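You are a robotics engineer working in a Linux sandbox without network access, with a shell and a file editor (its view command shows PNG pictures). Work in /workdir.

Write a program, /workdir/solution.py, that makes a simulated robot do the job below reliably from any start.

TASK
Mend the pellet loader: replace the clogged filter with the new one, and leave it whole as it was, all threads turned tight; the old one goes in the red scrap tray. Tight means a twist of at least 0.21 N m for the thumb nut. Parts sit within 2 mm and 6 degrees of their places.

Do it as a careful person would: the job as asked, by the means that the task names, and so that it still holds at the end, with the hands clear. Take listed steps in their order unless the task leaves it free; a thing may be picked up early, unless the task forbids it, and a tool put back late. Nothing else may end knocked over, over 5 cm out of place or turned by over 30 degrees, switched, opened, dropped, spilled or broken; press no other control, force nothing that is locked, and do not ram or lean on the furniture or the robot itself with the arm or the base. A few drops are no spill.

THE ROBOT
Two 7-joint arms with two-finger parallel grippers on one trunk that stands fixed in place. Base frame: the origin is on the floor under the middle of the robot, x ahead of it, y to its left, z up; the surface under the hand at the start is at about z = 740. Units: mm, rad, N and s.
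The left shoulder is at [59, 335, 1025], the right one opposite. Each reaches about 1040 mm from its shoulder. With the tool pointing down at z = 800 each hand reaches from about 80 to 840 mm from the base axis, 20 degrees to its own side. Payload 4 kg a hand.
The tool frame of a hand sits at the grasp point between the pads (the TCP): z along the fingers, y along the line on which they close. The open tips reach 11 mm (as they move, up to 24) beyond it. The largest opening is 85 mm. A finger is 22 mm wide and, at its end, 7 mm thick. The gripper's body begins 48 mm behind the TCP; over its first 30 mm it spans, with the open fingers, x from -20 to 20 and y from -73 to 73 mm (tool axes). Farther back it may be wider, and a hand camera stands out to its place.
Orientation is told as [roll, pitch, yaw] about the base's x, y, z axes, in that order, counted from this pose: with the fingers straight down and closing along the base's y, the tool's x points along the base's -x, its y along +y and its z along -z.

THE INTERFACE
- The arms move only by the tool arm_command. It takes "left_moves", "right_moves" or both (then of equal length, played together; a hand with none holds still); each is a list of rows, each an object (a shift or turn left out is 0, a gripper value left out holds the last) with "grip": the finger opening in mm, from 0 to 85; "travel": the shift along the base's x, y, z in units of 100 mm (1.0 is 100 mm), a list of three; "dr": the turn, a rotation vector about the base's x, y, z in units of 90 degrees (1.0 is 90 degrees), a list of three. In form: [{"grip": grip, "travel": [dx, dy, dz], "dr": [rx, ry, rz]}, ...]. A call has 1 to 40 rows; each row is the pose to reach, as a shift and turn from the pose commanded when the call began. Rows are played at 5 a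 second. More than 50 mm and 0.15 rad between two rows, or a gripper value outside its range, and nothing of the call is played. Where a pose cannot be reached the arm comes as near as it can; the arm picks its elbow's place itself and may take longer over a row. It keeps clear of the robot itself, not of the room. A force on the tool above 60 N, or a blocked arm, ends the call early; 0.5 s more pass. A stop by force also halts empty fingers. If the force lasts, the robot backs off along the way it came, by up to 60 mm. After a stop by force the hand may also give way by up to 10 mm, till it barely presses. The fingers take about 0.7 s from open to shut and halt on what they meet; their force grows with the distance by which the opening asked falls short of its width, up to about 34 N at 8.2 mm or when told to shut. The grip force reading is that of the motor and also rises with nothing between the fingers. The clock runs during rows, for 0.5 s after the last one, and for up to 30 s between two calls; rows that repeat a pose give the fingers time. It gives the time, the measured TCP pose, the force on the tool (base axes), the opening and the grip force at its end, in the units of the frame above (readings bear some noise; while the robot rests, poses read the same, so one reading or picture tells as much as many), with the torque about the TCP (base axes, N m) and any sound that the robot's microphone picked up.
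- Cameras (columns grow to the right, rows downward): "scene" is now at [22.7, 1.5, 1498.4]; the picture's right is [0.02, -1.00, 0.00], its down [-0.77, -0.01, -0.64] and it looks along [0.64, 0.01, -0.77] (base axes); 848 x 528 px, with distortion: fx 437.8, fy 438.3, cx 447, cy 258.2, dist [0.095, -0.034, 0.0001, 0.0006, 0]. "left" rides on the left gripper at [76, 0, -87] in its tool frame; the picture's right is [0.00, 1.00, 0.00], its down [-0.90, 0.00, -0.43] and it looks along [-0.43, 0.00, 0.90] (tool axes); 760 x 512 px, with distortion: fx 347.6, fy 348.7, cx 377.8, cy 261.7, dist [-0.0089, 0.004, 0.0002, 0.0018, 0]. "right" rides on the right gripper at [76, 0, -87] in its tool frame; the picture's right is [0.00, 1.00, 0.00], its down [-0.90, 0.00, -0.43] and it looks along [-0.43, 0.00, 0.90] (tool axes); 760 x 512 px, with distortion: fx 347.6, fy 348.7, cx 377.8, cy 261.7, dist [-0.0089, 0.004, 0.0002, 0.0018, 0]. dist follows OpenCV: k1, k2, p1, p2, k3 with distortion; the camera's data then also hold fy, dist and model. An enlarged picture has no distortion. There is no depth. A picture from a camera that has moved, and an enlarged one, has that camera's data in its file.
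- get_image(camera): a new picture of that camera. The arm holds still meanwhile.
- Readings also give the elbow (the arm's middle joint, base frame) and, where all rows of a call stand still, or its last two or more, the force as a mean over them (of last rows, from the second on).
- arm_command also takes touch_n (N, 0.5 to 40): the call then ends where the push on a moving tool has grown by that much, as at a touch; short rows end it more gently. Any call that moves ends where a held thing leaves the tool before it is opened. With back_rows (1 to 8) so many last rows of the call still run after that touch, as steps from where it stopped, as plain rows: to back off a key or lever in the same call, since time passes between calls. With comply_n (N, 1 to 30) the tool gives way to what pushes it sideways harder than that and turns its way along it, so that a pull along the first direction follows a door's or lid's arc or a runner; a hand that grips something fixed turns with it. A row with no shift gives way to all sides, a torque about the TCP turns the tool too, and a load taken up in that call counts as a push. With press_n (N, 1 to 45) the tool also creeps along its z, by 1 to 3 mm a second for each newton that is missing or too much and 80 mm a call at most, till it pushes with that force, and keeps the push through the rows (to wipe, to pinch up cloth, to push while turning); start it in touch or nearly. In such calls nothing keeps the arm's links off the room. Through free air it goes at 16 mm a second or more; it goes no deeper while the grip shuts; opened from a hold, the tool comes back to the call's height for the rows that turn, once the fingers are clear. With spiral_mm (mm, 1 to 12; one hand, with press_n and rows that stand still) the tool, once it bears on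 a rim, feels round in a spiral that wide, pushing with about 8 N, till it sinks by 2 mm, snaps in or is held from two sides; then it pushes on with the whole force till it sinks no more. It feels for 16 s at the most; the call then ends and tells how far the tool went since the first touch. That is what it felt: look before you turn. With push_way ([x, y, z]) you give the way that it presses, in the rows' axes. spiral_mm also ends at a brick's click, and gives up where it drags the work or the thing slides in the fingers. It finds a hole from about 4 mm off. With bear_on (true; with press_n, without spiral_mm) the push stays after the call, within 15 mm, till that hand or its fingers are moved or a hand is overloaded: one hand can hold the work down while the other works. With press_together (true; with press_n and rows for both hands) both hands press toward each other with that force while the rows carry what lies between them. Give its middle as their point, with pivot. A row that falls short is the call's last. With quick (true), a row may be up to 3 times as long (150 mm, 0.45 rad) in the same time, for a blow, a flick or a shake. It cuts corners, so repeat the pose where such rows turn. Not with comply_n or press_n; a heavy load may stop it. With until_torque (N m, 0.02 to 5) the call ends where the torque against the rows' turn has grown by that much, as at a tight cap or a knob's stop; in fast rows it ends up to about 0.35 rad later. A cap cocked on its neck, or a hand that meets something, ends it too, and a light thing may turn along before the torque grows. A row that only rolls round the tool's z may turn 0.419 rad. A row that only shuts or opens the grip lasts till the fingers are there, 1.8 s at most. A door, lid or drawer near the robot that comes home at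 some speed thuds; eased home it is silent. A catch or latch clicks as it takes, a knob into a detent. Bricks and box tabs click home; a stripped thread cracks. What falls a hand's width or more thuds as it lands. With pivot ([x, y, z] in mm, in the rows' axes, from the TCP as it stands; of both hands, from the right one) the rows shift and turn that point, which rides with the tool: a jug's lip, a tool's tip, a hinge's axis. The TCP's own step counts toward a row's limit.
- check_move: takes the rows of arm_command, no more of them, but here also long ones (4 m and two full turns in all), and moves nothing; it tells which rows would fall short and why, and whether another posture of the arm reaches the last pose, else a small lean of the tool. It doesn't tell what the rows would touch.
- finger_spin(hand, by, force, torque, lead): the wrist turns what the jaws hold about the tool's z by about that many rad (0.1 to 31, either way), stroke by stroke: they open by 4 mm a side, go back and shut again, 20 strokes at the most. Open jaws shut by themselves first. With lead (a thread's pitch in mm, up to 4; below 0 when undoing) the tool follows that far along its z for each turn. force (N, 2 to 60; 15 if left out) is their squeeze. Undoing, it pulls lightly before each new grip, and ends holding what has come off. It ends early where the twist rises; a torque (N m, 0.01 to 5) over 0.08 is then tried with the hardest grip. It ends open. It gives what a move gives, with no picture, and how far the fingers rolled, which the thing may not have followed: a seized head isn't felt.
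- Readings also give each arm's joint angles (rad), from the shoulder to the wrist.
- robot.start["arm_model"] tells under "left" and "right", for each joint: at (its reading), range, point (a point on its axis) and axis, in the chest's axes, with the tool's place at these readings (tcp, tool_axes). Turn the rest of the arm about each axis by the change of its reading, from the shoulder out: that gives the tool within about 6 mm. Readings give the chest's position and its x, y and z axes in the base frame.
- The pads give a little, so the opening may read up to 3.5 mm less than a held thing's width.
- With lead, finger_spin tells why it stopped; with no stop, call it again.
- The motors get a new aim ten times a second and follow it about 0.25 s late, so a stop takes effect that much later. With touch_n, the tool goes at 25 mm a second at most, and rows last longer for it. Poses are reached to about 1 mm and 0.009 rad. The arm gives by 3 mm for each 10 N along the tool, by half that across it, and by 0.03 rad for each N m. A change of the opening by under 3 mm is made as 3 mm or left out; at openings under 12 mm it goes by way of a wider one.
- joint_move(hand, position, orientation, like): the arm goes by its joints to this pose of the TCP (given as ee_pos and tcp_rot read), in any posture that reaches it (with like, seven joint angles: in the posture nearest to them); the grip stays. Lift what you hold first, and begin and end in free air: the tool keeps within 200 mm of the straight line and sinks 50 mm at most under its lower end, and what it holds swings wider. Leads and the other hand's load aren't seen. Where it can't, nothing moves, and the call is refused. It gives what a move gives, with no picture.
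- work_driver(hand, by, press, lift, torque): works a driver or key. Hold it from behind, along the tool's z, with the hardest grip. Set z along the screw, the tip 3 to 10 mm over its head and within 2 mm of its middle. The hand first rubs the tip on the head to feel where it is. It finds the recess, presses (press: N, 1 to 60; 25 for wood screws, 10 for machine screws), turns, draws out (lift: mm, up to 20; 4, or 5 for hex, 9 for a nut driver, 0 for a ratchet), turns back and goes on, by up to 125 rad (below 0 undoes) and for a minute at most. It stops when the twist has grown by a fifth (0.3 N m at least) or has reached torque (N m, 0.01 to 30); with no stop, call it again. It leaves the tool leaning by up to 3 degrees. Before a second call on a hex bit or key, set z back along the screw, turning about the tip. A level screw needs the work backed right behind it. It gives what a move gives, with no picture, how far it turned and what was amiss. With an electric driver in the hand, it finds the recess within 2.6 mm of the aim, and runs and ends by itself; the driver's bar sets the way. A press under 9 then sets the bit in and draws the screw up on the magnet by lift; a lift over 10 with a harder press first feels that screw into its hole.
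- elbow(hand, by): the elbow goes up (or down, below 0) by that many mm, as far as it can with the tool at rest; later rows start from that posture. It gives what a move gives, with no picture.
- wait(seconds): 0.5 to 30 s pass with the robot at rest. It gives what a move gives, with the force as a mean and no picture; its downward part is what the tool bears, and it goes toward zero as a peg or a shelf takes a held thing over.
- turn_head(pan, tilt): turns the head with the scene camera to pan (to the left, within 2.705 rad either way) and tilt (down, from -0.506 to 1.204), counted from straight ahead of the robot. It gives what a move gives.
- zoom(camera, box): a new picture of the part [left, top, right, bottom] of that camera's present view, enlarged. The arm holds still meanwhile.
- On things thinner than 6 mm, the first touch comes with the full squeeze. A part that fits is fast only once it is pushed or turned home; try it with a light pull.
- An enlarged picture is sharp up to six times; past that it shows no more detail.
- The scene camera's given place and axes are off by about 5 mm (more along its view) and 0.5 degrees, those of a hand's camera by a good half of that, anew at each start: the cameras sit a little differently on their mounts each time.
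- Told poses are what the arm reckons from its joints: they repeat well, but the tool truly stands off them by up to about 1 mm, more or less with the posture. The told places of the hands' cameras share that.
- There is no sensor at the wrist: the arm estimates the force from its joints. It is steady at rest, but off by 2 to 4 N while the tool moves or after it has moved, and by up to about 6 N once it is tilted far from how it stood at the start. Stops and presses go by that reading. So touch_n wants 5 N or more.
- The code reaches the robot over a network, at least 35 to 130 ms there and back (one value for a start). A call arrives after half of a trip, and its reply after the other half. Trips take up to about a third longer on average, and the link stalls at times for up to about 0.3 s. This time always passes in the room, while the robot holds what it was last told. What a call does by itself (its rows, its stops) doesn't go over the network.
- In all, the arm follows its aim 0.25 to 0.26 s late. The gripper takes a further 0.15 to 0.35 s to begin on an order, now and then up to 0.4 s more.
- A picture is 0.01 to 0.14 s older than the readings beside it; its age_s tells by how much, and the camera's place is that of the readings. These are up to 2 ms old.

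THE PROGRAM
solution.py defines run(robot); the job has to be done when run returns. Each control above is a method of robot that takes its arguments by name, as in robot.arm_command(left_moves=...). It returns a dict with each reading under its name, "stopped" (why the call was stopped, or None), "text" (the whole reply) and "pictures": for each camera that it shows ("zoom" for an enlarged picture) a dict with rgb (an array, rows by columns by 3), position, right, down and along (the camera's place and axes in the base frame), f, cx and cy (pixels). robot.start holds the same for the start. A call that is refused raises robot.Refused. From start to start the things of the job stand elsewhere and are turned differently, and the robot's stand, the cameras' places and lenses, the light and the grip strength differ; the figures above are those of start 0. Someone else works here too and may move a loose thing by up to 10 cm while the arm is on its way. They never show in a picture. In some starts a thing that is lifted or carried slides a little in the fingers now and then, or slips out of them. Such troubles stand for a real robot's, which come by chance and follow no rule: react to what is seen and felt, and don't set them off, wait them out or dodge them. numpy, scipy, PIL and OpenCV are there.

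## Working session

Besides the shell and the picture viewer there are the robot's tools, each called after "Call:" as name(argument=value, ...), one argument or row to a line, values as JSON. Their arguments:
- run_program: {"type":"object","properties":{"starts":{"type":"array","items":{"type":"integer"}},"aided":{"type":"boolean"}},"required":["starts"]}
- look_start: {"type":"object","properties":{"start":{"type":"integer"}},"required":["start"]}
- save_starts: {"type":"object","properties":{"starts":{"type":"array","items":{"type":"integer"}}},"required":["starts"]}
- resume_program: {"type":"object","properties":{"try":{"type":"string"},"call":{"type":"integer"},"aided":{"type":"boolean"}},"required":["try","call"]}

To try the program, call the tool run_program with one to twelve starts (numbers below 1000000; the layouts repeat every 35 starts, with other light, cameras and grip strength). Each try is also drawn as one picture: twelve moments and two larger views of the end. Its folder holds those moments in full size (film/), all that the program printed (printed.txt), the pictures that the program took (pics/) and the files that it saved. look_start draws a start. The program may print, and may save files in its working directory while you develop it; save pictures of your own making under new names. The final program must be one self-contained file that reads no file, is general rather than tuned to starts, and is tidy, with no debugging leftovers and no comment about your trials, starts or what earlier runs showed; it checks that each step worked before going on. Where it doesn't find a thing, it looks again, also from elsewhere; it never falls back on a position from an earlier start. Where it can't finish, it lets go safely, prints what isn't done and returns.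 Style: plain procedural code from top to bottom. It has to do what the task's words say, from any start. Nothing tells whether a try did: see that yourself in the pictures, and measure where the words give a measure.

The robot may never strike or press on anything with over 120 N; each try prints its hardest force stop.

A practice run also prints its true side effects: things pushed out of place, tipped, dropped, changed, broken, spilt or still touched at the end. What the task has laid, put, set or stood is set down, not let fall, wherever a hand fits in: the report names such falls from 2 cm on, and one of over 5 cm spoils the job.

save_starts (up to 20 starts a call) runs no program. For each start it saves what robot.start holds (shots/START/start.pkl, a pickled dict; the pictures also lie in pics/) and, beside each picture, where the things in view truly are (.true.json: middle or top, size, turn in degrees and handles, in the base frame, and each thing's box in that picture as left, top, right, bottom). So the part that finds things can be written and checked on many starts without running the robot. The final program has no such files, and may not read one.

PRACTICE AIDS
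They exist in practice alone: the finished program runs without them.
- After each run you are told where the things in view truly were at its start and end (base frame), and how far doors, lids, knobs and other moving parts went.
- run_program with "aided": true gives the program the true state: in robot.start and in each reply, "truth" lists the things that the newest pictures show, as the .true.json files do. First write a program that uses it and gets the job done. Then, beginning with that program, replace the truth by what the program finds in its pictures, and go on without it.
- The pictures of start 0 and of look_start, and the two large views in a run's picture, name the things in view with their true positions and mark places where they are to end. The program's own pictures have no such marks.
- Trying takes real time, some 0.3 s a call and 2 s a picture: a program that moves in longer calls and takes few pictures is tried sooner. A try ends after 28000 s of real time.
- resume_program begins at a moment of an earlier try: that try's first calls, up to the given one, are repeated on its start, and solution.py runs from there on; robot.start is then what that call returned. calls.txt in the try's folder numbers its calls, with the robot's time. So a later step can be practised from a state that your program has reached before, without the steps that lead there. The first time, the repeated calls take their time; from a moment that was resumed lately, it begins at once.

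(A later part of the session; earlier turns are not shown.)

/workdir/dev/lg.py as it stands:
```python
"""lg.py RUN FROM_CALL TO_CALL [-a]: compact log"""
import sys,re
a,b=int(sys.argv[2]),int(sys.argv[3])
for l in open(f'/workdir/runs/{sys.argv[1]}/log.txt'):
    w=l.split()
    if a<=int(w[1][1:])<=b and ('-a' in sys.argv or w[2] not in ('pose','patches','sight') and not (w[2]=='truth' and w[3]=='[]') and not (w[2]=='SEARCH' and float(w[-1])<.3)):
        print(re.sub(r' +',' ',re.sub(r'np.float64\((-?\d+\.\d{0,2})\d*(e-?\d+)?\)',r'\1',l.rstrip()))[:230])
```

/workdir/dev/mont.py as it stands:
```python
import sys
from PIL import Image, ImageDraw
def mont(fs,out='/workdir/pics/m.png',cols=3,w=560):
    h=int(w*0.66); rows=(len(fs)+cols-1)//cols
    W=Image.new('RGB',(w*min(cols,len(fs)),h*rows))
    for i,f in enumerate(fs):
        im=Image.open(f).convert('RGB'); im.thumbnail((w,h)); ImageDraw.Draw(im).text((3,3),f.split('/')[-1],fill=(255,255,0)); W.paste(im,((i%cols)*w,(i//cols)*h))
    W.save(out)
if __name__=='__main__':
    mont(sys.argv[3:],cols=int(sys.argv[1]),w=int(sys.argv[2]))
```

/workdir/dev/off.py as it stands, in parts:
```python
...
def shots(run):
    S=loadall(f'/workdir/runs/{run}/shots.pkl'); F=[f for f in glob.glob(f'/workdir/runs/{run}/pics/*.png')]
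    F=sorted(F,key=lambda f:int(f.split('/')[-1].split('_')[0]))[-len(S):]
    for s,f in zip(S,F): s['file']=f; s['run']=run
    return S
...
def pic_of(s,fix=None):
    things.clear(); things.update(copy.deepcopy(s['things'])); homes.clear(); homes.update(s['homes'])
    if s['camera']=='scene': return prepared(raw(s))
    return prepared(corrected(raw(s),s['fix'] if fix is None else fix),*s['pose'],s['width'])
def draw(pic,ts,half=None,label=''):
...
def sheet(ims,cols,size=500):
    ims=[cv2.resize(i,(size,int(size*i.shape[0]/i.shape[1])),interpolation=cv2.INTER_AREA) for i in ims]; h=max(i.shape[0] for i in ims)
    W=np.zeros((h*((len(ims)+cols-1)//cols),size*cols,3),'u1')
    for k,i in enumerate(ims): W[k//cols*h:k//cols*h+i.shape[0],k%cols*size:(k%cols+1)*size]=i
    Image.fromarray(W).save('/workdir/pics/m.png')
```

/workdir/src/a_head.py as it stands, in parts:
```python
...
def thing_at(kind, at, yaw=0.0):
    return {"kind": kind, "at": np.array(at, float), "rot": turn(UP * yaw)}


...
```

```bash
cd /workdir && echo == 50; n=$(grep -m1 "DROP nut 1" runs/026_start50/log.txt | awk '{print substr($2,2)}'); python3 dev/lg.py 026_start50 $n 2000 | cut -c1-170 | head -50; echo == 56;  n=$(grep -m1 "DROP lid" runs/026_start56/log.txt | awk '{print substr($2,2)}'); python3 dev/lg.py 026_start56 $n 2000 | cut -c1-170| head -30; echo == 48; python3 dev/lg.py 026_start48 190 275 | cut -c1-170 | head -40
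```

```text
== 50
 771.1 #432 TEXT ['heard: thud'] [738.34 130.22 859.38 -0.03 0.15] [ 1.1 -1.8 -1.5] 38.0
 771.1 #432 DROP nut 1 [736.28 146.39 842.84] r 89.581
 773.0 #436 truth [('thumb nut', [739.0, 131.0, 749.0], 740.0, -40.0, 0)] hand [738.76 130.12 890.38 -0.03 0.15]
 773.0 #436 LANDED nut 1 ([739.0, 131.0, 749.0], [740.0, 758.0], 'tilt', 0, 'moved', 16)
 773.0 #436 STEP fasten ('nut 1',) 1
 782.1 #445 truth [('thumb nut', [739.0, 131.0, 749.0], 740.0, -40.0, 0)] hand [736.48 145.79 949.18 -0.26 0.39]
 816.1 #453 truth [('new filter', [660.0, 100.0, 790.0], 754.0, -176.0, 0), ('filter cover', [661.0, 100.0, 833.0], 818.0, -91.0, 0), ('housing lid', [673.0, 101.0, 851.0
 887.4 #471 SEARCH nut 1 [215.91 144.56 752. ] [214.36 133.94 754.5 ] 90.000 0.319
 887.4 #471 SEARCH nut 1 [227.91 -47.44 792. ] [237.81 -44.2 780.56] 122.172 0.424
 887.4 #471 RIGHTING nut 1 left (0.00, -0.01, array([ 0., 0., 13.]), 29.5)
 927.7 #482 SEARCH nut 1 [198.35 -56.19 824. ] [202.84 -50.44 846.73] 90.000 0.314
 964.5 #490 SEARCH nut 1 [626.91 168.56 752. ] [643.38 174.91 754.5 ] 90.000 0.325
 964.5 #490 SEARCH nut 1 [215.91 84.56 752. ] [213.73 94.75 754.5 ] 90.000 0.345
 964.5 #490 SEARCH nut 1 [218.91 -44.44 776. ] [210.11 -52.21 762.46] 123.734 0.615
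 964.5 #490 RIGHTING nut 1 left (0.01, -0.01, array([ 0., 0., 13.]), 29.5)
 994.0 #492 seen nut 1 [212.58 -64.03 767.45] -0.728 0.392
 994.0 #492 RIGHTING nut 1 left (-0.00, -0.01, array([ 0., 0., 13.]), 29.5)
 997.5 #494 seen nut 1 [214.46 -73.18 767.45] -0.494 0.466
1001.1 #496 between nut 1 [4.75 6.56 0. ] [ 0.64 -0.47 -0.23 0. 0. ] 5.924 0.361
1003.1 #497 TEXT width 0.0 (-0.00, -0.01, array([ 0., 0., 13.]), 29.5)
1015.1 #508 SEARCH nut 1 [215.44 31.93 760. ] [214.68 18.33 768.47] 90.000 0.339
1053.4 #516 SEARCH nut 1 [ 218.91 -108.44 776. ] [ 218.37 -113.52 762.91] 109.122 0.310
1089.6 #524 SEARCH nut 1 [629.91 168.56 752. ] [647.01 175.57 754.5 ] 90.000 0.302
1089.6 #524 SEARCH nut 1 [215.91 81.56 752. ] [213.6 91.17 754.5 ] 90.000 0.326
1089.6 #524 SEARCH nut 1 [215.91 144.56 752. ] [214.78 148.71 754.5 ] 90.000 0.314
1089.6 #524 SEARCH nut 1 [224.91 -41.44 784. ] [213.94 -52.28 766.33] 126.418 0.513
1089.6 #524 RIGHTING nut 1 left (-3.06, 0.07, array([ 0., 0., 13.]), 29.5)
1138.6 #535 SEARCH nut 1 [192.34 -67.09 816. ] [198.26 -58.19 825.54] 90.000 0.301
1138.6 #535 SEARCH nut 1 [ 174.34 -196.09 752. ] [ 174.99 -211.93 754.5 ] 90.000 0.388
1138.6 #535 SEARCH nut 1 [213.34 37.91 760. ] [211.58 36.99 775.03] 90.000 0.373
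1138.6 #535 RIGHTING nut 1 left (-3.13, -0.50, array([ 0., 0., 13.]), 29.5)
1184.4 #546 SEARCH nut 1 [ 189.99 -208.96 808. ] [ 194.86 -207.22 819.58] 74.137 0.363
1222.9 #554 SEARCH nut 1 [ 215.91 -102.44 768. ] [ 223.86 -104.12 779.05] 109.153 0.378
1256.6 #562 SEARCH nut 1 [626.91 168.56 752. ] [640.05 173.7 754.5 ] 90.000 0.352
1256.6 #562 SEARCH nut 1 [215.91 144.56 752. ] [213.64 154.2 754.5 ] 90.000 0.357
1256.6 #562 SEARCH nut 1 [215.91 84.56 752. ] [213.96 95.07 754.5 ] 90.000 0.371
1256.6 #562 SEARCH nut 1 [227.91 -47.44 792. ] [238.26 -46.77 780.63] 121.977 0.414
1256.6 #562 RIGHTING nut 1 left (-3.13, -0.01, array([ 0., 0., 13.]), 29.5)
1295.8 #573 SEARCH nut 1 [504.81 190.25 784. ] [515.17 203.08 756.69] 135.907 0.379
1334.5 #581 SEARCH nut 1 [629.91 165.56 752. ] [642.55 174.69 754.5 ] 90.000 0.331
1334.5 #581 SEARCH nut 1 [215.91 144.56 752. ] [214.07 154.22 754.5 ] 90.000 0.315
1334.5 #581 SEARCH nut 1 [215.91 84.56 752. ] [215.02 96.06 754.5 ] 90.000 0.340
1334.5 #581 SEARCH nut 1 [227.91 -47.44 792. ] [240.15 -41. 784.17] 122.198 0.463
1334.5 #581 RIGHTING nut 1 left (0.00, 0.27, array([ 0., 0., 13.]), 29.5)
1378.5 #592 SEARCH nut 1 [506.69 193.01 768. ] [523.46 207.53 754.5 ] 90.000 0.327
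1378.5 #592 SEARCH nut 1 [209.69 13.01 752. ] [215.49 -6.27 754.5 ] 90.000 0.345
1417.1 #600 SEARCH nut 1 [629.91 168.56 752. ] [647.95 176.13 754.5 ] 90.000 0.331
1417.1 #600 SEARCH nut 1 [215.91 84.56 752. ] [214.69 95.94 754.5 ] 90.000 0.358
1417.1 #600 SEARCH nut 1 [215.91 144.56 752. ] [213.7 153.83 754.5 ] 90.000 0.321
1417.1 #600 SEARCH nut 1 [227.91 -44.44 792. ] [213.66 -52.2 767.92] 124.815 0.529
== 56
 363.3 #216 DROP lid [641.39 290.95 859.14] r 91.396
 365.2 #220 LANDED lid ([724.0, 427.0, 768.0], [664.0, 872.0], 'tilt', 133, 'moved', 159)
 365.2 #220 STEP install ('lid',) 1
 373.6 #228 SEARCH lid [698.39 431.95 752. ] [717.01 438.26 772.54] 132.926 0.538
 373.6 #228 RIGHTING lid left (0.29, -0.11, array([83. , 0. , 2.5]), 24)
 390.7 #230 seen lid [739.41 444.91 793.99] -2.958 0.581
 394.8 #232 between lid [ 0.21 -0.1 0. ] [-0.73 0.33 -0.34 -0. -0. ] -0.687 0.528
 403.4 #235 DROP lid [688.9 462.85 848.86] r 263.125
 405.4 #239 LANDED lid ([664.0, 430.0, 767.0], [660.0, 874.0], 'tilt', 133, 'moved', 41)
 405.4 #239 STEP install ('lid',) 2
 416.4 #250 SEARCH lid [676.9 432.85 800. ] [653.83 438.29 772.54] 132.926 0.546
 416.4 #250 RIGHTING lid left (-2.58, -0.40, array([83. , 0. , 2.5]), 24)
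 441.9 #252 NOTICE nut 1 [729.02 341.41 740. ] [756.2 387.62 740. ] 0.586
 453.9 #258 truth [('housing lid', [663.0, 431.0, 767.0], 661.0, 72.0, 133)] hand [640.52 430.5 949.38 0.17 0.39]
 455.7 #260 SEARCH lid [677.07 433.38 800. ] [653.63 438.49 772.54] 132.926 0.500
 455.7 #260 RIGHTING lid left (-2.59, -0.40, array([83. , 0. , 2.5]), 24)
 481.1 #262 seen lid [672.09 450.8 793.99] -2.846 0.412
 484.7 #264 between lid [-5.45 4.55 0. ] [-0.3 -0.08 1.76 0. -0. ] -2.739 0.121
 487.1 #265 TEXT ['stopped in row 1 (left hand): the held thing left the tool; the commanded pose is now the measured one'] [614.26 433.71 856.42 -2.59 -0.42] [-1.8 -2.1 
 487.1 #265 STEP install ('lid',) 3
 489.3 #267 RIGHTING lid left (0.55, -0.40, array([83. , 0. , 2.5]), 24)
 495.2 #269 seen lid [673.29 454.35 793.99] -2.708 0.469
 498.0 #271 between lid [0.68 0.72 0. ] [ 0.35 0.16 -1.08 -0. 0. ] 0.049 0.502
 506.2 #275 hold lid [-2.85 0.89 0.08] [ 0.03 0. -0.04] [0.09, 0.12] [593.78 435.59 839.01]
 513.6 #276 set down [596.89 437.44 803.63] 741.472 143.476
 527.0 #287 truth [('housing lid', [616.0, 452.0, 778.0], 684.0, 82.0, 144)] hand [609.41 464.39 948.92 0.25 0.4 ]
 638.0 #311 truth [('new filter', [660.0, 200.0, 790.0], 754.0, -46.0, 0), ('filter cover', [661.0, 200.0, 833.0], 818.0, -90.0, 0)] hand [680.08 201.62 948.42 -0.2 0.4 ]
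 674.3 #314 settle [ 34.38 -12.85 -0.78 -0. -0. ] [ 0.98 -0.47 0.34 2.53 0.41 0.71 -0.56]
 675.7 #315 settle [ 34.38 -12.85 -0.78 -0. -0. ] [ 0.98 -0.47 0.34 2.53 0.41 0.71 -0.56]
 678.1 #317 settle [ 31.18 -12.05 -0.98 -0. -0. ] [ 0.79 -0.45 0.24 2.53 0.3 0.68 -0.4 ]
== 48
 347.1 #192 truth [('filter cover', [650.0, 279.0, 755.0], 740.0, -90.0, 0)] hand [649.24 280.55 809.5 -0.36 0.01]
 347.1 #192 STEP scrap ('old filter',) 0
 356.2 #196 truth [('clogged filter', [660.0, 100.0, 790.0], 754.0, -90.0, 0)] hand [661.13 100.68 856.34 0.62 0.2 ]
 356.2 #196 seen old filter [660.36 99.2 754. ] 0.040 0.724
 361.6 #198 truth [('clogged filter', [660.0, 100.0, 790.0], 754.0, -90.0, 0)] hand [660.93 100.58 811.34 0.62 0.2 ]
 361.6 #198 between old filter [0.03 0.04 0. ] [-0.41 -0.14 0.34 -0. 0. ] 0.506 0.661
 369.2 #201 DROP old filter [ 697.76 -215.25 824.11] r 318.053
 371.2 #205 truth [('scrap tray', [699.0, -229.0, 757.0], 740.0, -90.0, 0)] hand [ 699.31 -234.5 911.56 0.15 0.21]
 371.2 #205 LANDED old filter ([730.0, -198.0, 785.0], [735.0, 836.0], 'tilt', 63, 'moved', 37)
 371.2 #205 STEP scrap ('old filter',) 1
 387.0 #217 SEARCH old filter [ 730.76 -215.25 768. ] [ 731.23 -196.63 786.81] 64.629 0.499
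 387.0 #217 RIGHTING old filter right (1.34, -0.01, array([ 0., 0., 57.]), 55)
 403.6 #220 truth [('clogged filter', [730.0, -198.0, 785.0], 735.0, -52.0, 63)] hand [ 735.21 -178.64 841.4 1.34 -0.01]
 403.6 #220 seen old filter [ 724.76 -226.8 771.39] -1.752 0.540
 407.1 #222 truth [('clogged filter', [730.0, -198.0, 785.0], 735.0, -52.0, 63)] hand [ 735.11 -178.04 795.8 1.34 -0.01]
 407.1 #222 between old filter [-1.06 -0.21 0. ] [-0.38 0.09 -0.01 -0.01 0. ] 0.683 0.578
 413.2 #225 DROP old filter [ 638.94 -150.75 837.2 ] r 252.453
 415.1 #229 truth [('clogged filter', [618.0, -91.0, 776.0], 740.0, -69.0, 0)] hand [ 620.23 -115.41 917.49 1.69 0.73]
 415.1 #229 LANDED old filter ([618.0, -91.0, 776.0], [740.0, 812.0], 'tilt', 0, 'moved', 63)
 415.1 #229 STEP scrap ('old filter',) 2
 430.5 #240 SEARCH old filter [620.94 -87.75 760. ] [618.87 -90.04 776. ] 0.000 0.786
 448.4 #244 truth [('clogged filter', [618.0, -91.0, 776.0], 740.0, -69.0, 0)] hand [619.03 -90.4 841.9 0.4 0.01]
 448.4 #244 seen old filter [617.94 -90.61 740. ] 0.029 0.628
 452.5 #246 truth [('clogged filter', [618.0, -91.0, 776.0], 740.0, -69.0, 0)] hand [617.23 -90.6 796.7 0.4 0.01]
 452.5 #246 between old filter [-0.9 -0.47 0. ] [-0.71 0.01 -0.3 -0. 0.01] 0.371 0.652
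 459.1 #250 truth [('clogged filter', [700.0, -236.0, 822.0], 786.0, -84.0, 0), ('scrap tray', [700.0, -230.0, 757.0], 740.0, -90.0, 0)] hand [ 699.39 -235.71 842.6 0.14 
 459.1 #250 hold old filter [-0.49 -0.35 0.17] [ 0. -0. -0.02] [0.64, 0.64] [ 699.69 -235.96 785.67]
 459.1 #250 tray [ 699.24 -230.42 740.85] 1.584 0.593
 461.0 #251 set down [ 700.35 -234.95 743.97] 743.774 0.398
 463.8 #255 truth [('clogged filter', [700.0, -235.0, 780.0], 744.0, -84.0, 0), ('scrap tray', [700.0, -230.0, 757.0], 740.0, -90.0, 0)] hand [ 700.25 -235.21 845.2 0.14 
 467.0 #258 tray [ 700.63 -230.74 741.15] 1.580 0.666
 467.0 #258 STEP install ('new filter',) 0
 475.5 #262 truth [('new filter', [696.0, -62.0, 776.0], 740.0, -112.0, 0)] hand [694.27 -65.5 842.74 -1.15 0.2 ]
 475.5 #262 seen new filter [697.62 -61.05 740. ] -0.037 0.829
 478.3 #264 truth [('new filter', [696.0, -62.0, 776.0], 740.0, -112.0, 0)] hand [697.47 -60.9 797.64 -1.15 0.2 ]
 478.3 #264 between new filter [-0.15 0.31 0. ] [-0.15 0.15 0.64 0.01 0. ] 0.456 0.830
 484.9 #268 truth [('new filter', [661.0, 100.0, 880.0], 843.0, -66.0, 0)] hand [660.6 100.82 901.66 -0.36 0.21]
 484.9 #268 hold new filter [ 0.08 0.61 -0.1 ] [-0. 0. -0.] [0.8, 0.8] [661.57 101.15 843.82]
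 487.7 #270 try new filter [0. 0. 0.] [-0.35 0.13 -4.99] [ 0.6 2.8 -1.1]
 488.9 #271 seated new filter [-0.1 -0.11 0.11]
```

```bash
cd /workdir && grep "#267 TEXT" runs/026_start55/log.txt | cut -c250-; grep "#219 TEXT" runs/026_start51/log.txt;  python3 dev/mont.py 2 800 runs/026_start51/film/10_368s.png runs/026_start51/film/11_438s.png runs/026_start55/film/10_488s.png runs/026_start55/film/11_540s.png
```

```text
 now the measured one'] [510.77 521.9  895.61  -1.31   0.94] [ 1.   0.8 -4.9] 24.0
 426.3 #219 TEXT ['the left upper arm leant on something, up to 34 N', 'stops so far: 1', 'stopped in row 4 (left hand): the arm was blocked; the commanded pose is now the measured one'] [541.18 386.31 910.6   -1.55   0.95] [-1.3  1.4 -0.7] 84.8
```

View /workdir/pics/m.png

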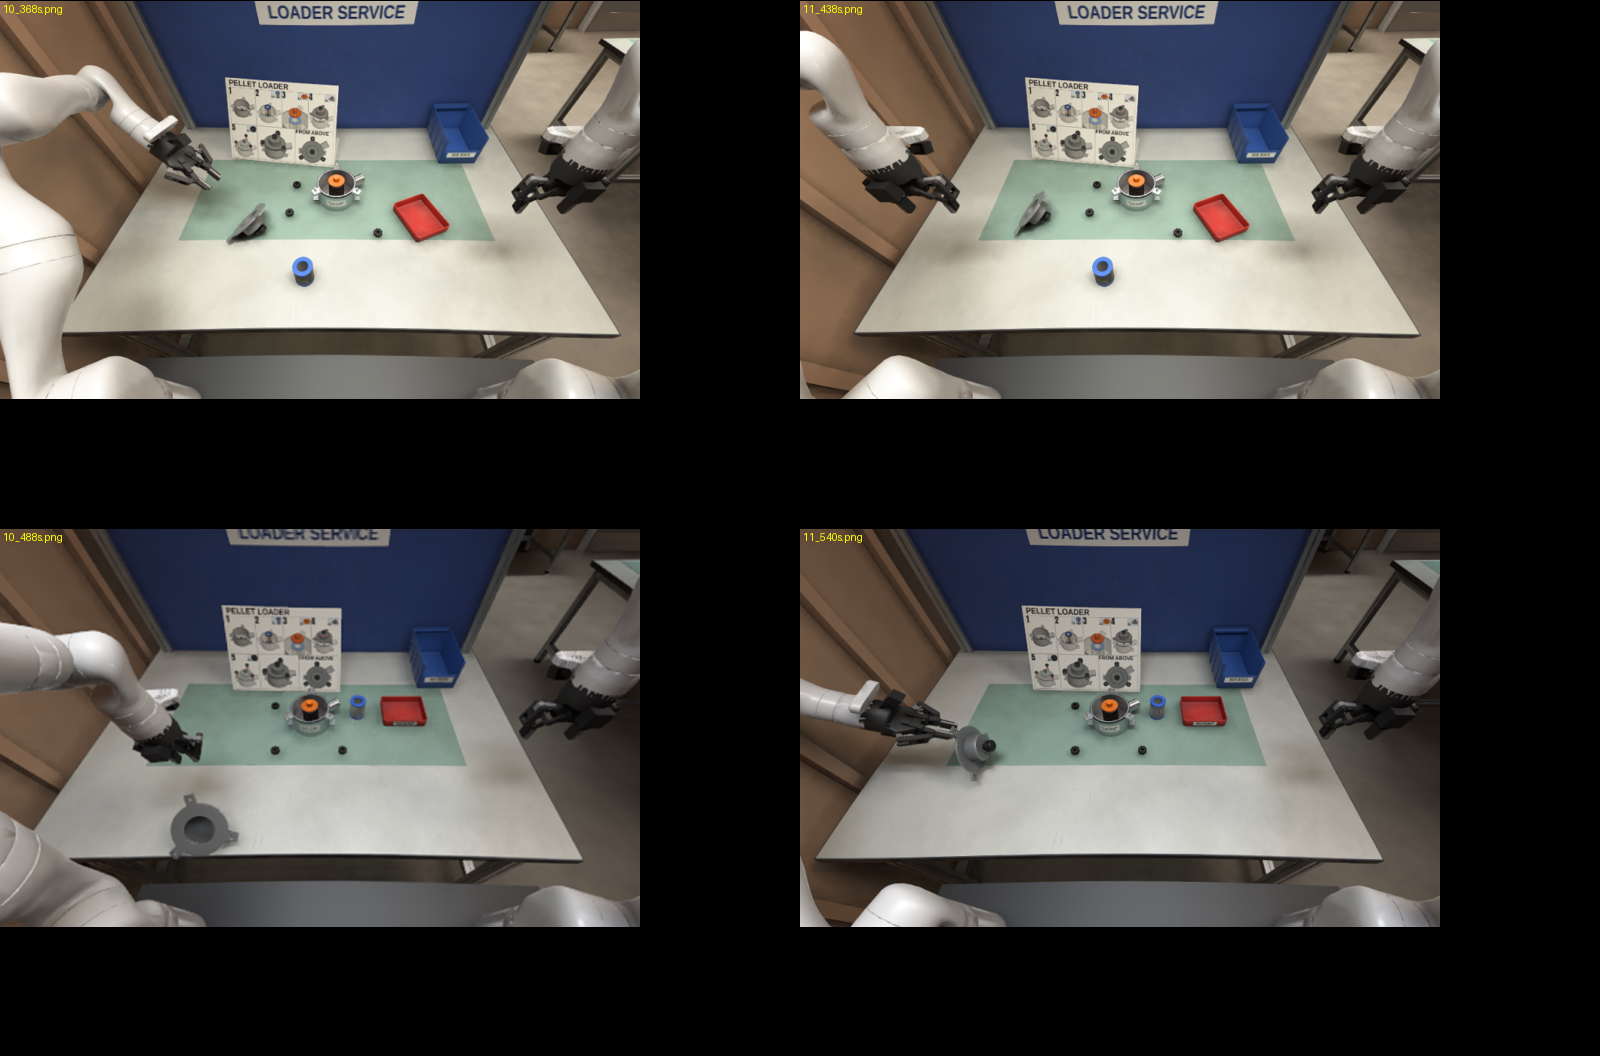

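```bash
cd /workdir; n=$(grep -m1 "DROP nut 3" runs/026_start59/log.txt | awk '{print substr($2,2)}'); python3 dev/lg.py 026_start59 $n 2000 | grep -v "truth\|seen" | cut -c1-150 | head -44; python3 dev/lg.py 026_start50 437 448 -a | grep "patches\|SEARCH" | cut -c1-200; cat > dev/t20.py <<'EOF'
exec(open('/workdir/dev/off.py').read())
S=[s for s in shots('026_start50') if s['n']>437 and s['camera']!='scene'][:4]
t=thing_at('nut',[739,131,740],0)
sheet([draw(pic_of(s),[t],150) for s in S],4,400)
EOF
python3 dev/t20.py
```

```text
 927.7 #516 DROP nut 3 [539.73 17.49 826.24] r 120.599
 929.6 #520 LANDED nut 3 ([620.0, 69.0, 834.0], [825.0, 843.0], 'tilt', 0, 'moved', 95)
 929.6 #520 STEP fasten ('nut 3',) 1
 941.0 #531 SEARCH nut 3 [629.73 92.49 752. ] [633.22 94.24 749. ] 180.000 0.467
 941.0 #531 RIGHTING nut 3 left (1.29, -0.50, array([ 0., 0., 13.]), 29.5)
 959.1 #535 between nut 3 [-0.41 -0.89 0. ] [-0.65 -0.13 -0.24 -0.01 -0. ] -0.453 0.514
 972.3 #539 hold nut 3 [ 7.12 -0.41 -16.58] [-0.16 0.03 0.04] [0.13, 0.33] [589.27 172.12 774.26]
 976.4 #540 set down [592.88 178.42 754.38] 739.689 90.618
 992.6 #553 SEARCH nut 3 [586.11 168.64 752. ] [586.51 166.78 749. ] 0.000 0.570
1018.9 #564 SEARCH nut 3 [586.51 169.78 752. ] [586.84 168.39 749. ] 0.000 0.568
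1044.9 #575 SEARCH nut 3 [586.84 168.39 752. ] [586.69 167.52 749. ] 0.000 0.587
1071.2 #586 SEARCH nut 3 [586.69 167.52 752. ] [587.29 168.52 749. ] 0.000 0.579
1097.0 #597 SEARCH nut 3 [587.29 168.52 752. ] [586.58 167.59 749. ] 0.000 0.608
1123.2 #608 SEARCH nut 3 [586.58 167.59 752. ] [587.32 168.15 749. ] 0.000 0.590
1151.4 #619 SEARCH nut 3 [587.32 168.15 752. ] [587.55 168.3 749. ] 0.000 0.534
1179.1 #630 SEARCH nut 3 [587.55 168.3 752. ] [587.44 168.38 749. ] 0.000 0.606
1205.6 #641 SEARCH nut 3 [587.44 168.38 752. ] [587.41 168.45 749. ] 0.000 0.544
1221.2 #645 between nut 3 [0.43 1.7 0. ] [-0.74 -0.49 -0.3 -0. 0. ] -0.739 0.289
1222.7 #646 STEP fasten ('nut 3',) 2
1235.4 #657 SEARCH nut 3 [585.49 168.2 752. ] [587.64 168.38 749. ] 0.000 0.572
1258.2 #668 SEARCH nut 3 [587.64 168.38 752. ] [587.58 168.67 749. ] 0.000 0.540
1285.0 #679 SEARCH nut 3 [587.58 168.67 752. ] [587.54 168. 749. ] 0.000 0.556
1307.5 #690 SEARCH nut 3 [587.54 168. 752. ] [587.95 168.71 749. ] 0.000 0.572
1335.0 #701 SEARCH nut 3 [587.95 168.71 752. ] [587.33 168.64 749. ] 0.000 0.607
1359.6 #712 SEARCH nut 3 [587.33 168.64 752. ] [587.33 168.76 749. ] 0.000 0.592
1386.2 #723 SEARCH nut 3 [587.33 168.76 752. ] [587.85 169.51 752.14] 46.085 0.522
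1386.2 #723 RIGHTING nut 3 left (-2.02, 0.27, array([ 0., 0., 13.]), 29.5)
1402.9 #727 between nut 3 [0.03 0.17 0. ] [-1.07 0.05 -0.48 0. 0. ] 1.242 0.678
1408.6 #731 hold nut 3 [-0.54 -0.88 0.14] [-0. 0. -0.03] [0.8, 0.81] [588.12 171.28 776.58]
1410.6 #732 set down [588.39 170.77 740.99] 740.780 1.325
1426.0 #745 SEARCH nut 3 [588.7 171.45 752. ] [588.01 172.2 749. ] 0.000 0.637
1443.7 #749 between nut 3 [-0.16 -0.15 0. ] [-0.6 -0.48 -0.8 -0. -0. ] 0.256 0.516
1451.2 #753 hold nut 3 [-0.32 -0.78 0.12] [ 0. -0. 0.] [0.57, 0.6] [618.15 -68.61 844.62]
1453.6 #755 try nut 3 [0. 0. 0.] [ 0.55 0.09 -2.18] [0.6 1.8 4.7]
1456.1 #757 pull nut 3 [1.36 0.16 7.62] -0.000 [ 1.7 -1.8 -4.5]
1490.7 #771 rise nut 3 0 [-0.27 0. 0.18] 0.505
1520.3 #803 tighten nut 3 -0.039 [0.19 0.38 0.32 0.53 0.42 0.34 0.16 0.26 0.22 0.15 0.21 0.11 0.2 0.38 0.46 0.27 0.21 0.12 0.07 0.17 0.21 0.22 0.28 0.
1521.5 #805 STEP check_scrap ('old filter',) 0
1529.3 #809 tray [ 631.85 -214.54 740.09] 1.584 0.652
1529.3 #809 STEP empty_hands () 0
1529.3 #809 STEP use ('left',) 0
1533.0 #811 STEP use ('right',) 0
1533.0 #812 END
 784.0 #447 patches [[532.28, 209.39, 752.0, 0.52], [661.28, 101.39, 856.0, 0.46], [724.28, 41.39, 760.0, 0.31], [898.28, 269.39, 792.0, 0.3], [733.28, 125.39, 792.0, 0.29]]
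 784.0 #447 SEARCH nut 1 [724.28 41.39 760. ] [710.99 23.59 754.5 ] 90.000 0.202
 784.0 #447 SEARCH nut 1 [898.28 269.39 792. ] [913.9 283.09 754.5 ] 90.000 0.289
 784.0 #447 SEARCH nut 1 [733.28 125.39 792. ] [744.43 132.71 754.5 ] 90.000 0.197
 784.0 #447 SEARCH nut 1 [901.28 146.39 792. ] [905.04 148.24 802.02] 90.000 0.263
```

View /workdir/pics/m.png

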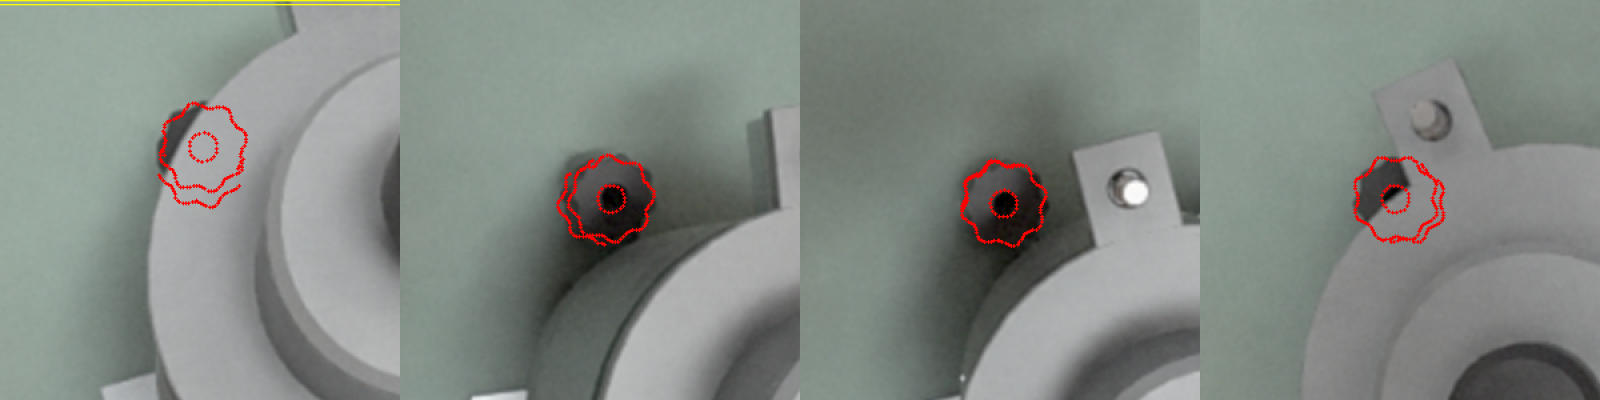

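```bash
cd /workdir; ls; wc -l src/*.py; cat src/a_head.py; cat src/b_motion.py
```

```text
dev
pics
runs
shots
solution.py
src
src_019
src_021
src_023
start0
tab.py
  165 src/a_head.py
  218 src/b_motion.py
  373 src/c_vision.py
  185 src/d_look.py
  575 src/e_task.py
 1516 total
"""Changes the filter of the pellet loader.

The thumb nuts, the lid and the filter cover come off and are parked on the table, the clogged
filter goes into the scrap tray, the new one goes in, and everything is put back and tightened.

A hand's state is [x, y, z, heading, tilt]: the pinch point between the pads, the direction in
which its camera stands out, and how far the fingers lean that way. A thing's pose is the middle
of its foot ("at") and its rotation ("rot"). Units: mm, rad, N.
"""
import cv2
import numpy as np
from scipy.spatial.transform import Rotation

TABLE = 740.0
BACK = 170.0            # the table is free up to this far behind the loader's middle
UP = np.array([0.0, 0.0, 1.0])
DOWN = np.diag([-1.0, 1.0, -1.0])

SHOULDER = {"left": np.array([60.0, 330.0, 1025.0]), "right": np.array([60.0, -330.0, 1025.0])}
UPPER_ARM, FOREARM = 421.0, 314.0
REACH = 712.0           # shoulder to wrist, with the elbow still a little bent
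WRIST = 326.0           # wrist to pinch point
PINCH = 16.7            # pinch point beyond the TCP

STUD_CIRCLE = 80.0
STUD_ANGLES = np.radians([0, 120, 240])
STUD_TOP = TABLE + 95
THREAD = 7.5            # how far a nut rises before it is free
RISE_PER_RAD = 1.25 / (2 * np.pi)
TIGHT = 0.21            # N m
SEEN = 0.38             # least match of an outline that counts as the thing
NUTS = ["nut 1", "nut 2", "nut 3"]


def toward(angle):
    return np.stack([np.cos(angle), np.sin(angle), 0 * angle], -1)


def circle_of(angles, distance, *size):
    return [(distance * np.cos(angle), distance * np.sin(angle), *size) for angle in angles]


TRAY_CORNERS = np.array([(75, -60), (75, 60), (-75, 60), (-75, -60), (75, -60)])
TRAY_SIDES = list(zip(TRAY_CORNERS, TRAY_CORNERS[1:]))
TRAY_FLOOR = TABLE + 4

# hold: height of the pinch point over the foot; seat: height of the foot in the loader; entry: height of the foot
# as it meets spigot, bore or stud; rests: how far its axis can lean when it lies on the table;
# solids: cylinders along its axis (x, y, radius, bottom, top).
FILTER = dict(height=72, width=55, hold=57, seat=TABLE + 14, entry=TABLE + 27, rests=(0, np.pi / 2),
              solids=[(0, 0, 28, 0, 72)])
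PARTS = {
    "nut": dict(height=18, width=29.5, hold=13, seat=TABLE + 85, entry=STUD_TOP, rests=(0, np.pi / 2, np.pi),
                solids=[(0, 0, 9, 0, 7), (0, 0, 14.5, 7, 18)]),
    "lid": dict(height=63, width=34, hold=52, seat=TABLE + 80, entry=STUD_TOP, rests=(0, 2.32),
                solids=[(0, 0, 68, 0, 5), (0, 0, 38, 5, 37), (0, 0, 17, 37, 61)]
                + circle_of(STUD_ANGLES, STUD_CIRCLE, 18, 0, 5)),
    "cover": dict(height=29, width=22, hold=24, seat=TABLE + 78, entry=TABLE + 86, rests=(0, 1.05, 2.39, np.pi),
                  solids=[(0, 0, 14, 0, 8), (0, 0, 28, 8, 12.5), (0, 0, 11, 12.5, 29)]),
    "old filter": FILTER,
    "new filter": FILTER,
    "tray": dict(height=35, solids=[(-18, 0, 57, 0, 4), (18, 0, 57, 0, 4)]
                 + [(*(0.97 * point), 5, 0, 35) for a, b in TRAY_SIDES for point in np.linspace(a, b, 14, endpoint=False)]),
    "housing": dict(solids=[(0, 0, 14, 0, 27), (45, -78, 22, 0, 65), (56, -97, 22, 0, 65)]
                    + circle_of(np.radians(np.arange(0, 360, 12)), 66, 6, 0, 80)
                    + circle_of(STUD_ANGLES, STUD_CIRCLE, 18, 0, 80) + circle_of(STUD_ANGLES, STUD_CIRCLE, 4, 80, 95)),
}

world = {}      # the robot, its last reply and the state of each hand
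things = {}     # where everything is believed to be
homes = {}      # where each part belongs


class Setback(Exception):
    """A step did not work, and may be tried again."""


def turn(vector):
    return Rotation.from_rotvec(vector).as_matrix()


def wrap(angle, period=2 * np.pi):
    return (angle + period / 2) % period - period / 2


def yaw_of(rot):
    return np.arctan2(rot[1, 0], rot[0, 0])


def apart(a, b):
    return np.linalg.norm(np.asarray(a)[..., :2] - np.asarray(b)[..., :2], axis=-1)


def thing_at(kind, at, yaw=0.0):
    return {"kind": kind, "at": np.array(at, float), "rot": turn(UP * yaw)}


def on_axis(thing, height):
    return thing["at"] + height * thing["rot"][:, 2]


def lean_of(thing):
    return np.arccos(np.clip(thing["rot"][2, 2], -1, 1))


def upright(thing):
    return lean_of(thing) < 0.1


def tool_axes(state):
    return Rotation.from_euler("yz", [state[4], state[3] + np.pi]).as_matrix() @ DOWN


def gripper_boxes(width):
    """Fingers, links, body, wrist and camera as boxes (low corner, high corner) in tool axes from the pinch point."""
    half = width / 2
    tip = np.sqrt(57.5 ** 2 - (half - 5.5) ** 2) - 33 - PINCH
    side = [((-11, half, tip - 10), (11, half + 8, tip)),
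            ((-12, half, tip - 40), (12, half + 14, tip - 10)),
            ((-15, half, tip - 60), (15, half + 32, tip - 40)),
            ((-20, min(half, 25), -93), (20, min(half + 36, 73), tip - 60))]
    other = [((a[0], -b[1], a[2]), (b[0], -a[1], b[2])) for a, b in side]
    return np.array(side + other + [((-20, -40, -93), (20, 40, -65)), ((-45, -45, -250), (45, 45, -93)),
                                    ((55, -20, -140), (100, 20, -93))], float)


def bounds(thing):
    """Upright cylinders (x, y, radius, top, bottom) round the solids of a thing."""
    x, y, radius, bottom, top = np.transpose(PARTS[thing["kind"]]["solids"])
    middle = thing["at"] + np.column_stack([x, y, (bottom + top) / 2]) @ thing["rot"].T
    sine, cosine, half = np.sin(lean_of(thing)), abs(thing["rot"][2, 2]), (top - bottom) / 2
    wide = np.maximum(np.hypot(radius, sine * half), sine * half + cosine * radius)
    high = cosine * half + sine * radius
    return np.column_stack([middle[:, :2], wide, middle[:, 2] + high, middle[:, 2] - high])


def lowest(thing):
    return bounds(thing)[:, 4].min()


def obstacles(*without, stray=0):
    """The bounds of everything known; a filter that stands loose gets wider by stray."""
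    rows = [np.zeros((0, 5))]
    for name, thing in things.items():
        if name not in without:
            rows.append(bounds(thing) + [0, 0, stray * ("filter" in name and thing["at"][2] < TABLE + 8), 0, 0])
    return np.vstack(rows)


def in_tray(place, inset=0):
    return (np.abs((place - things["tray"]["at"]) @ things["tray"]["rot"])[:2] < TRAY_CORNERS[1] - inset).all()


def floor_at(place):
    return TRAY_FLOOR if in_tray(place) else TABLE


def taken_up(point, cylinders):
    level, height = gaps(point[None], cylinders)
    return bool(((level < 3) & (height < 5) & (point[2] > cylinders[:, 4] - 5)).any())


def gaps(points, cylinders):
    """For each point and each cylinder: the level gap between them and the point's height over its top."""
    return apart(points[:, None], cylinders) - cylinders[:, 2], points[:, 2:] - cylinders[:, 3]


# ---------------------------------------------------------------- moving

def reading(hand, name):
    return np.array(world["reply"][f"{hand}_{name}"], float)


def outward(hand, place):
    return np.arctan2(place[1] - SHOULDER[hand][1], place[0] - SHOULDER[hand][0])


def in_reach(hand, state, reach=REACH):
    return 330 < np.linalg.norm(state[:3] - WRIST * tool_axes(state)[:, 2] - SHOULDER[hand]) < reach


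def handy(hand, state):
    """Whether the state is in reach with the joints of the wrist well within their ranges."""
    if not in_reach(hand, state):
        return False
    way = state[:3] - WRIST * tool_axes(state)[:, 2] - SHOULDER[hand]
    length, side = np.linalg.norm(way), toward(np.arctan2(way[0], -way[1]))
    forearm = turn(side * np.arccos((FOREARM ** 2 + length ** 2 - UPPER_ARM ** 2) / (2 * FOREARM * length))) @ way / length
    first, bend, last = Rotation.from_matrix([np.cross(side, forearm), side, forearm] @ tool_axes(state)).as_euler("ZYZ")
    return abs(first) < 1.9 and 0.45 < bend < 1.9 and abs(wrap(last + np.pi)) < 2.5


def raised(state, by):
    return state + [0, 0, by, 0, 0]


def tool_pose(hand):
    """The pinch point and the tool's axes as measured."""
    axes = Rotation.from_euler("xyz", reading(hand, "tcp_rot")).as_matrix() @ DOWN
    return reading(hand, "ee_pos") + PINCH * axes[:, 2], axes


def measured(hand):
    point, axes = tool_pose(hand)
    out = outward(hand, point)
    return np.array([*point, out + wrap(np.arctan2(axes[0, 1], -axes[1, 1]) - out), np.arcsin(axes[2, 0])])


def take_measured(hand):
    """Takes the measured pose as the commanded one, as it is in free air and after a stop."""
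    world[hand].update(state=measured(hand), aim=tool_pose(hand))


def play(hand, states, grip=None, quick=False):
    """Leads the hand through these states, one row each."""
    arm = world[hand]
    for first in range(0, len(states), 40):
        point, axes = arm["aim"]
        rows, spin = [], np.zeros(3)
        for state in states[first:first + 40]:
            new = tool_axes(state)
            short = Rotation.from_matrix(new @ axes.T).as_rotvec()
            long = short * (1 - 2 * np.pi / (np.linalg.norm(short) + 1e-9))
            spin = long if np.linalg.norm(long - spin) < np.linalg.norm(short - spin) else short
            shift = state[:3] - point - PINCH * (new[:, 2] - axes[:, 2])
            rows.append({"travel": (shift / 100).tolist(), "dr": (spin / (np.pi / 2)).tolist()})
            arm.update(state=np.array(state), aim=(state[:3].copy(), new))
        if grip is not None:
            rows[0]["grip"] = float(grip)
        world["reply"] = world["robot"].arm_command(**{hand + "_moves": rows}, quick=quick)
        remark(hand)  #D
        stopped = world["reply"]["stopped"]
        if stopped:
            take_measured(hand)
        if arm["held"] and reading(hand, "grip_width") < arm["held"]["width"] / 2:
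            name = put_away(hand)
            things[name]["lost"] = True
            raise Setback(f"the {name} slipped out of the fingers")
        if stopped:
            raise Setback(stopped)


def line(start, goal, step=40.0, spin=0.14):
    count = max(1, int(np.ceil(max(np.linalg.norm((goal - start)[:3]) / step, np.linalg.norm((goal - start)[3:]) / spin))))
    return [start + (goal - start) * k / count for k in range(1, count + 1)]


def move(hand, goal, step=40.0, grip=None):
    play(hand, line(world[hand]["state"], goal, step), grip)


def set_grip(hand, width):
    play(hand, [world[hand]["state"]], width)


def miss(hand, goal):
    """How far the hand is from a state, with turns counted as the way of its camera."""
    return np.linalg.norm((measured(hand) - goal) * [1, 1, 1, 80, 80])


def settle(hand, goal):
    """In free air: gives the hand time to come to the goal, and tells whether it did; if not, notes where it is."""
    for _ in range(2):
        if miss(hand, goal) < 2:
            return True
        log("settle", measured(hand) - goal, reading(hand, "joint angles"))  #D
        play(hand, [goal] * 4)
    take_measured(hand)
    return False


def body_points(width, held=None):
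    """Points on a hand and on what it holds, in tool axes from the pinch point."""
    parts = [np.stack(np.meshgrid(*[np.linspace(a, b, 2 + int((b - a) / 16)) for a, b in zip(low, high)]), -1).reshape(-1, 3)
             for low, high in gripper_boxes(width)]
    for x, y, radius, bottom, top in PARTS[held["kind"]]["solids"] if held else []:
        for share, z in ((0.4, bottom), (1, bottom), (1, top)):
            points = [x, y, z] + share * radius * toward(np.radians(np.arange(0, 360, 15)))
            parts.append(held["at"] + points @ held["rot"].T)
    return np.vstack(parts)


def room_round(state, body, cylinders):
    """The level gap, up to 16 mm, that the hand's body leaves to these cylinders; below zero where it does not fit."""
    points = state[:3] + body @ tool_axes(state).T
    level, height = gaps(points, cylinders[apart(cylinders, state) < 350])
    return level[height < 1.5].min(initial=16) if points[:, 2].min() > TABLE + 0.5 else -1


def cross(hand, goal, grip=None):
    """Leads the hand to the goal, over whatever lies between; a load goes no higher than it has to."""
    arm = world[hand]
    start, held = arm["state"], arm["held"]
    step, margin, over = (20, 14, 12) if held else (40, 22, 15)
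    body = body_points(max(reading(hand, "grip_width"), grip or 0), held)
    cylinders = obstacles(held["name"] if held else None, stray=100 * (apart(start, goal) > 30))
    way = np.array([start] + line(start, goal, step))
    for state in way[1:-1] if held else []:
        state[2] = TABLE
    for state in way:
        points = state[:3] + body @ tool_axes(state).T
        level, height = gaps(points, cylinders)
        state[2] += max(0, TABLE + 36 - points[:, 2].min(), over - height[level < margin].min(initial=over))
    z = np.pad(way[:, 2], 1, "edge")
    z = np.max([z[:-2], z[1:-1], z[2:]], 0)
    way[:, 2] = np.minimum(np.maximum.accumulate(z), np.maximum.accumulate(z[::-1])[::-1])
    if way[0, 2] > start[2] + 3:
        move(hand, way[0], 1.2 * step)
    corners = [arm["state"], *way[1:], way[-1]]
    rows = [state for a, b in zip(corners, corners[1:]) for state in line(a, b, 44, 0.141)]
    play(hand, rows + line(way[-1], goal, step) + [goal], grip)
    if not settle(hand, goal):
        move(hand, goal)
        settle(hand, goal)


def rest_state(hand):
    return np.array([400, 1.35 * SHOULDER[hand][1], TABLE + 260, 0, 0])


def unfold(hand):
    """Brings the arm aside by its joints, into a posture that leaves the wrist room to turn both ways."""
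    state = rest_state(hand)
    axes = tool_axes(state)
    try:
        world["reply"] = world["robot"].joint_move(
            hand=hand, position=(state[:3] - PINCH * axes[:, 2]).tolist(),
            orientation=Rotation.from_matrix(axes @ DOWN).as_euler("xyz").tolist(), like=[0, 0.3, 0, 1.5, 0, 1.3, 0])
    except world["robot"].Refused:
        cross(hand, state)
    take_measured(hand)


def travel(hand, goal, grip=None):
    """Takes the hand to the goal; where the arm's posture keeps it off, it sets out anew from its rest."""
    cross(hand, goal, grip)
    if miss(hand, goal) > 10:
        log("TEXT unfolding", goal)  #D
        cross(hand, rest_state(hand))
        unfold(hand)
        cross(hand, goal, grip)
    if miss(hand, goal) > 10:
        raise Setback(f"the {hand} hand does not get there")


def use(hand):
    """Gets the other arm out of this one's way."""
    other = "right" if hand == "left" else "left"
    if apart(world[other]["state"], rest_state(other)) > 30:
        travel(other, rest_state(other))


def held_pose(hand):
    point, axes = tool_pose(hand)
    held = world[hand]["held"]
    return dict(held, at=point + axes @ held["at"], rot=axes @ held["rot"])


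def hold(hand, name, thing):
    """Notes that the hand holds this thing, in this pose."""
    point, axes = tool_pose(hand)
    world[hand]["held"] = dict(kind=thing["kind"], name=name, at=(thing["at"] - point) @ axes, rot=axes.T @ thing["rot"],
                               width=reading(hand, "grip_width"))


def put_away(hand):
    """Notes that what the hand held stays where it is now."""
    pose = held_pose(hand)
    things[pose["name"]] = thing_at(pose["kind"], pose["at"], yaw_of(pose["rot"])) if upright(pose) else pose
    world[hand]["held"] = None
    return pose["name"]


def upright_tilt(held):
    return np.arctan2(held["rot"][0, 2], -held["rot"][2, 2])


def carrying_state(hand, foot, heading):
    """The state in which the held thing stands upright with its foot at this point."""
    held = world[hand]["held"]
    state = np.array([*foot, heading, upright_tilt(held)])
    state[:3] -= tool_axes(state) @ held["at"]
    return state
```

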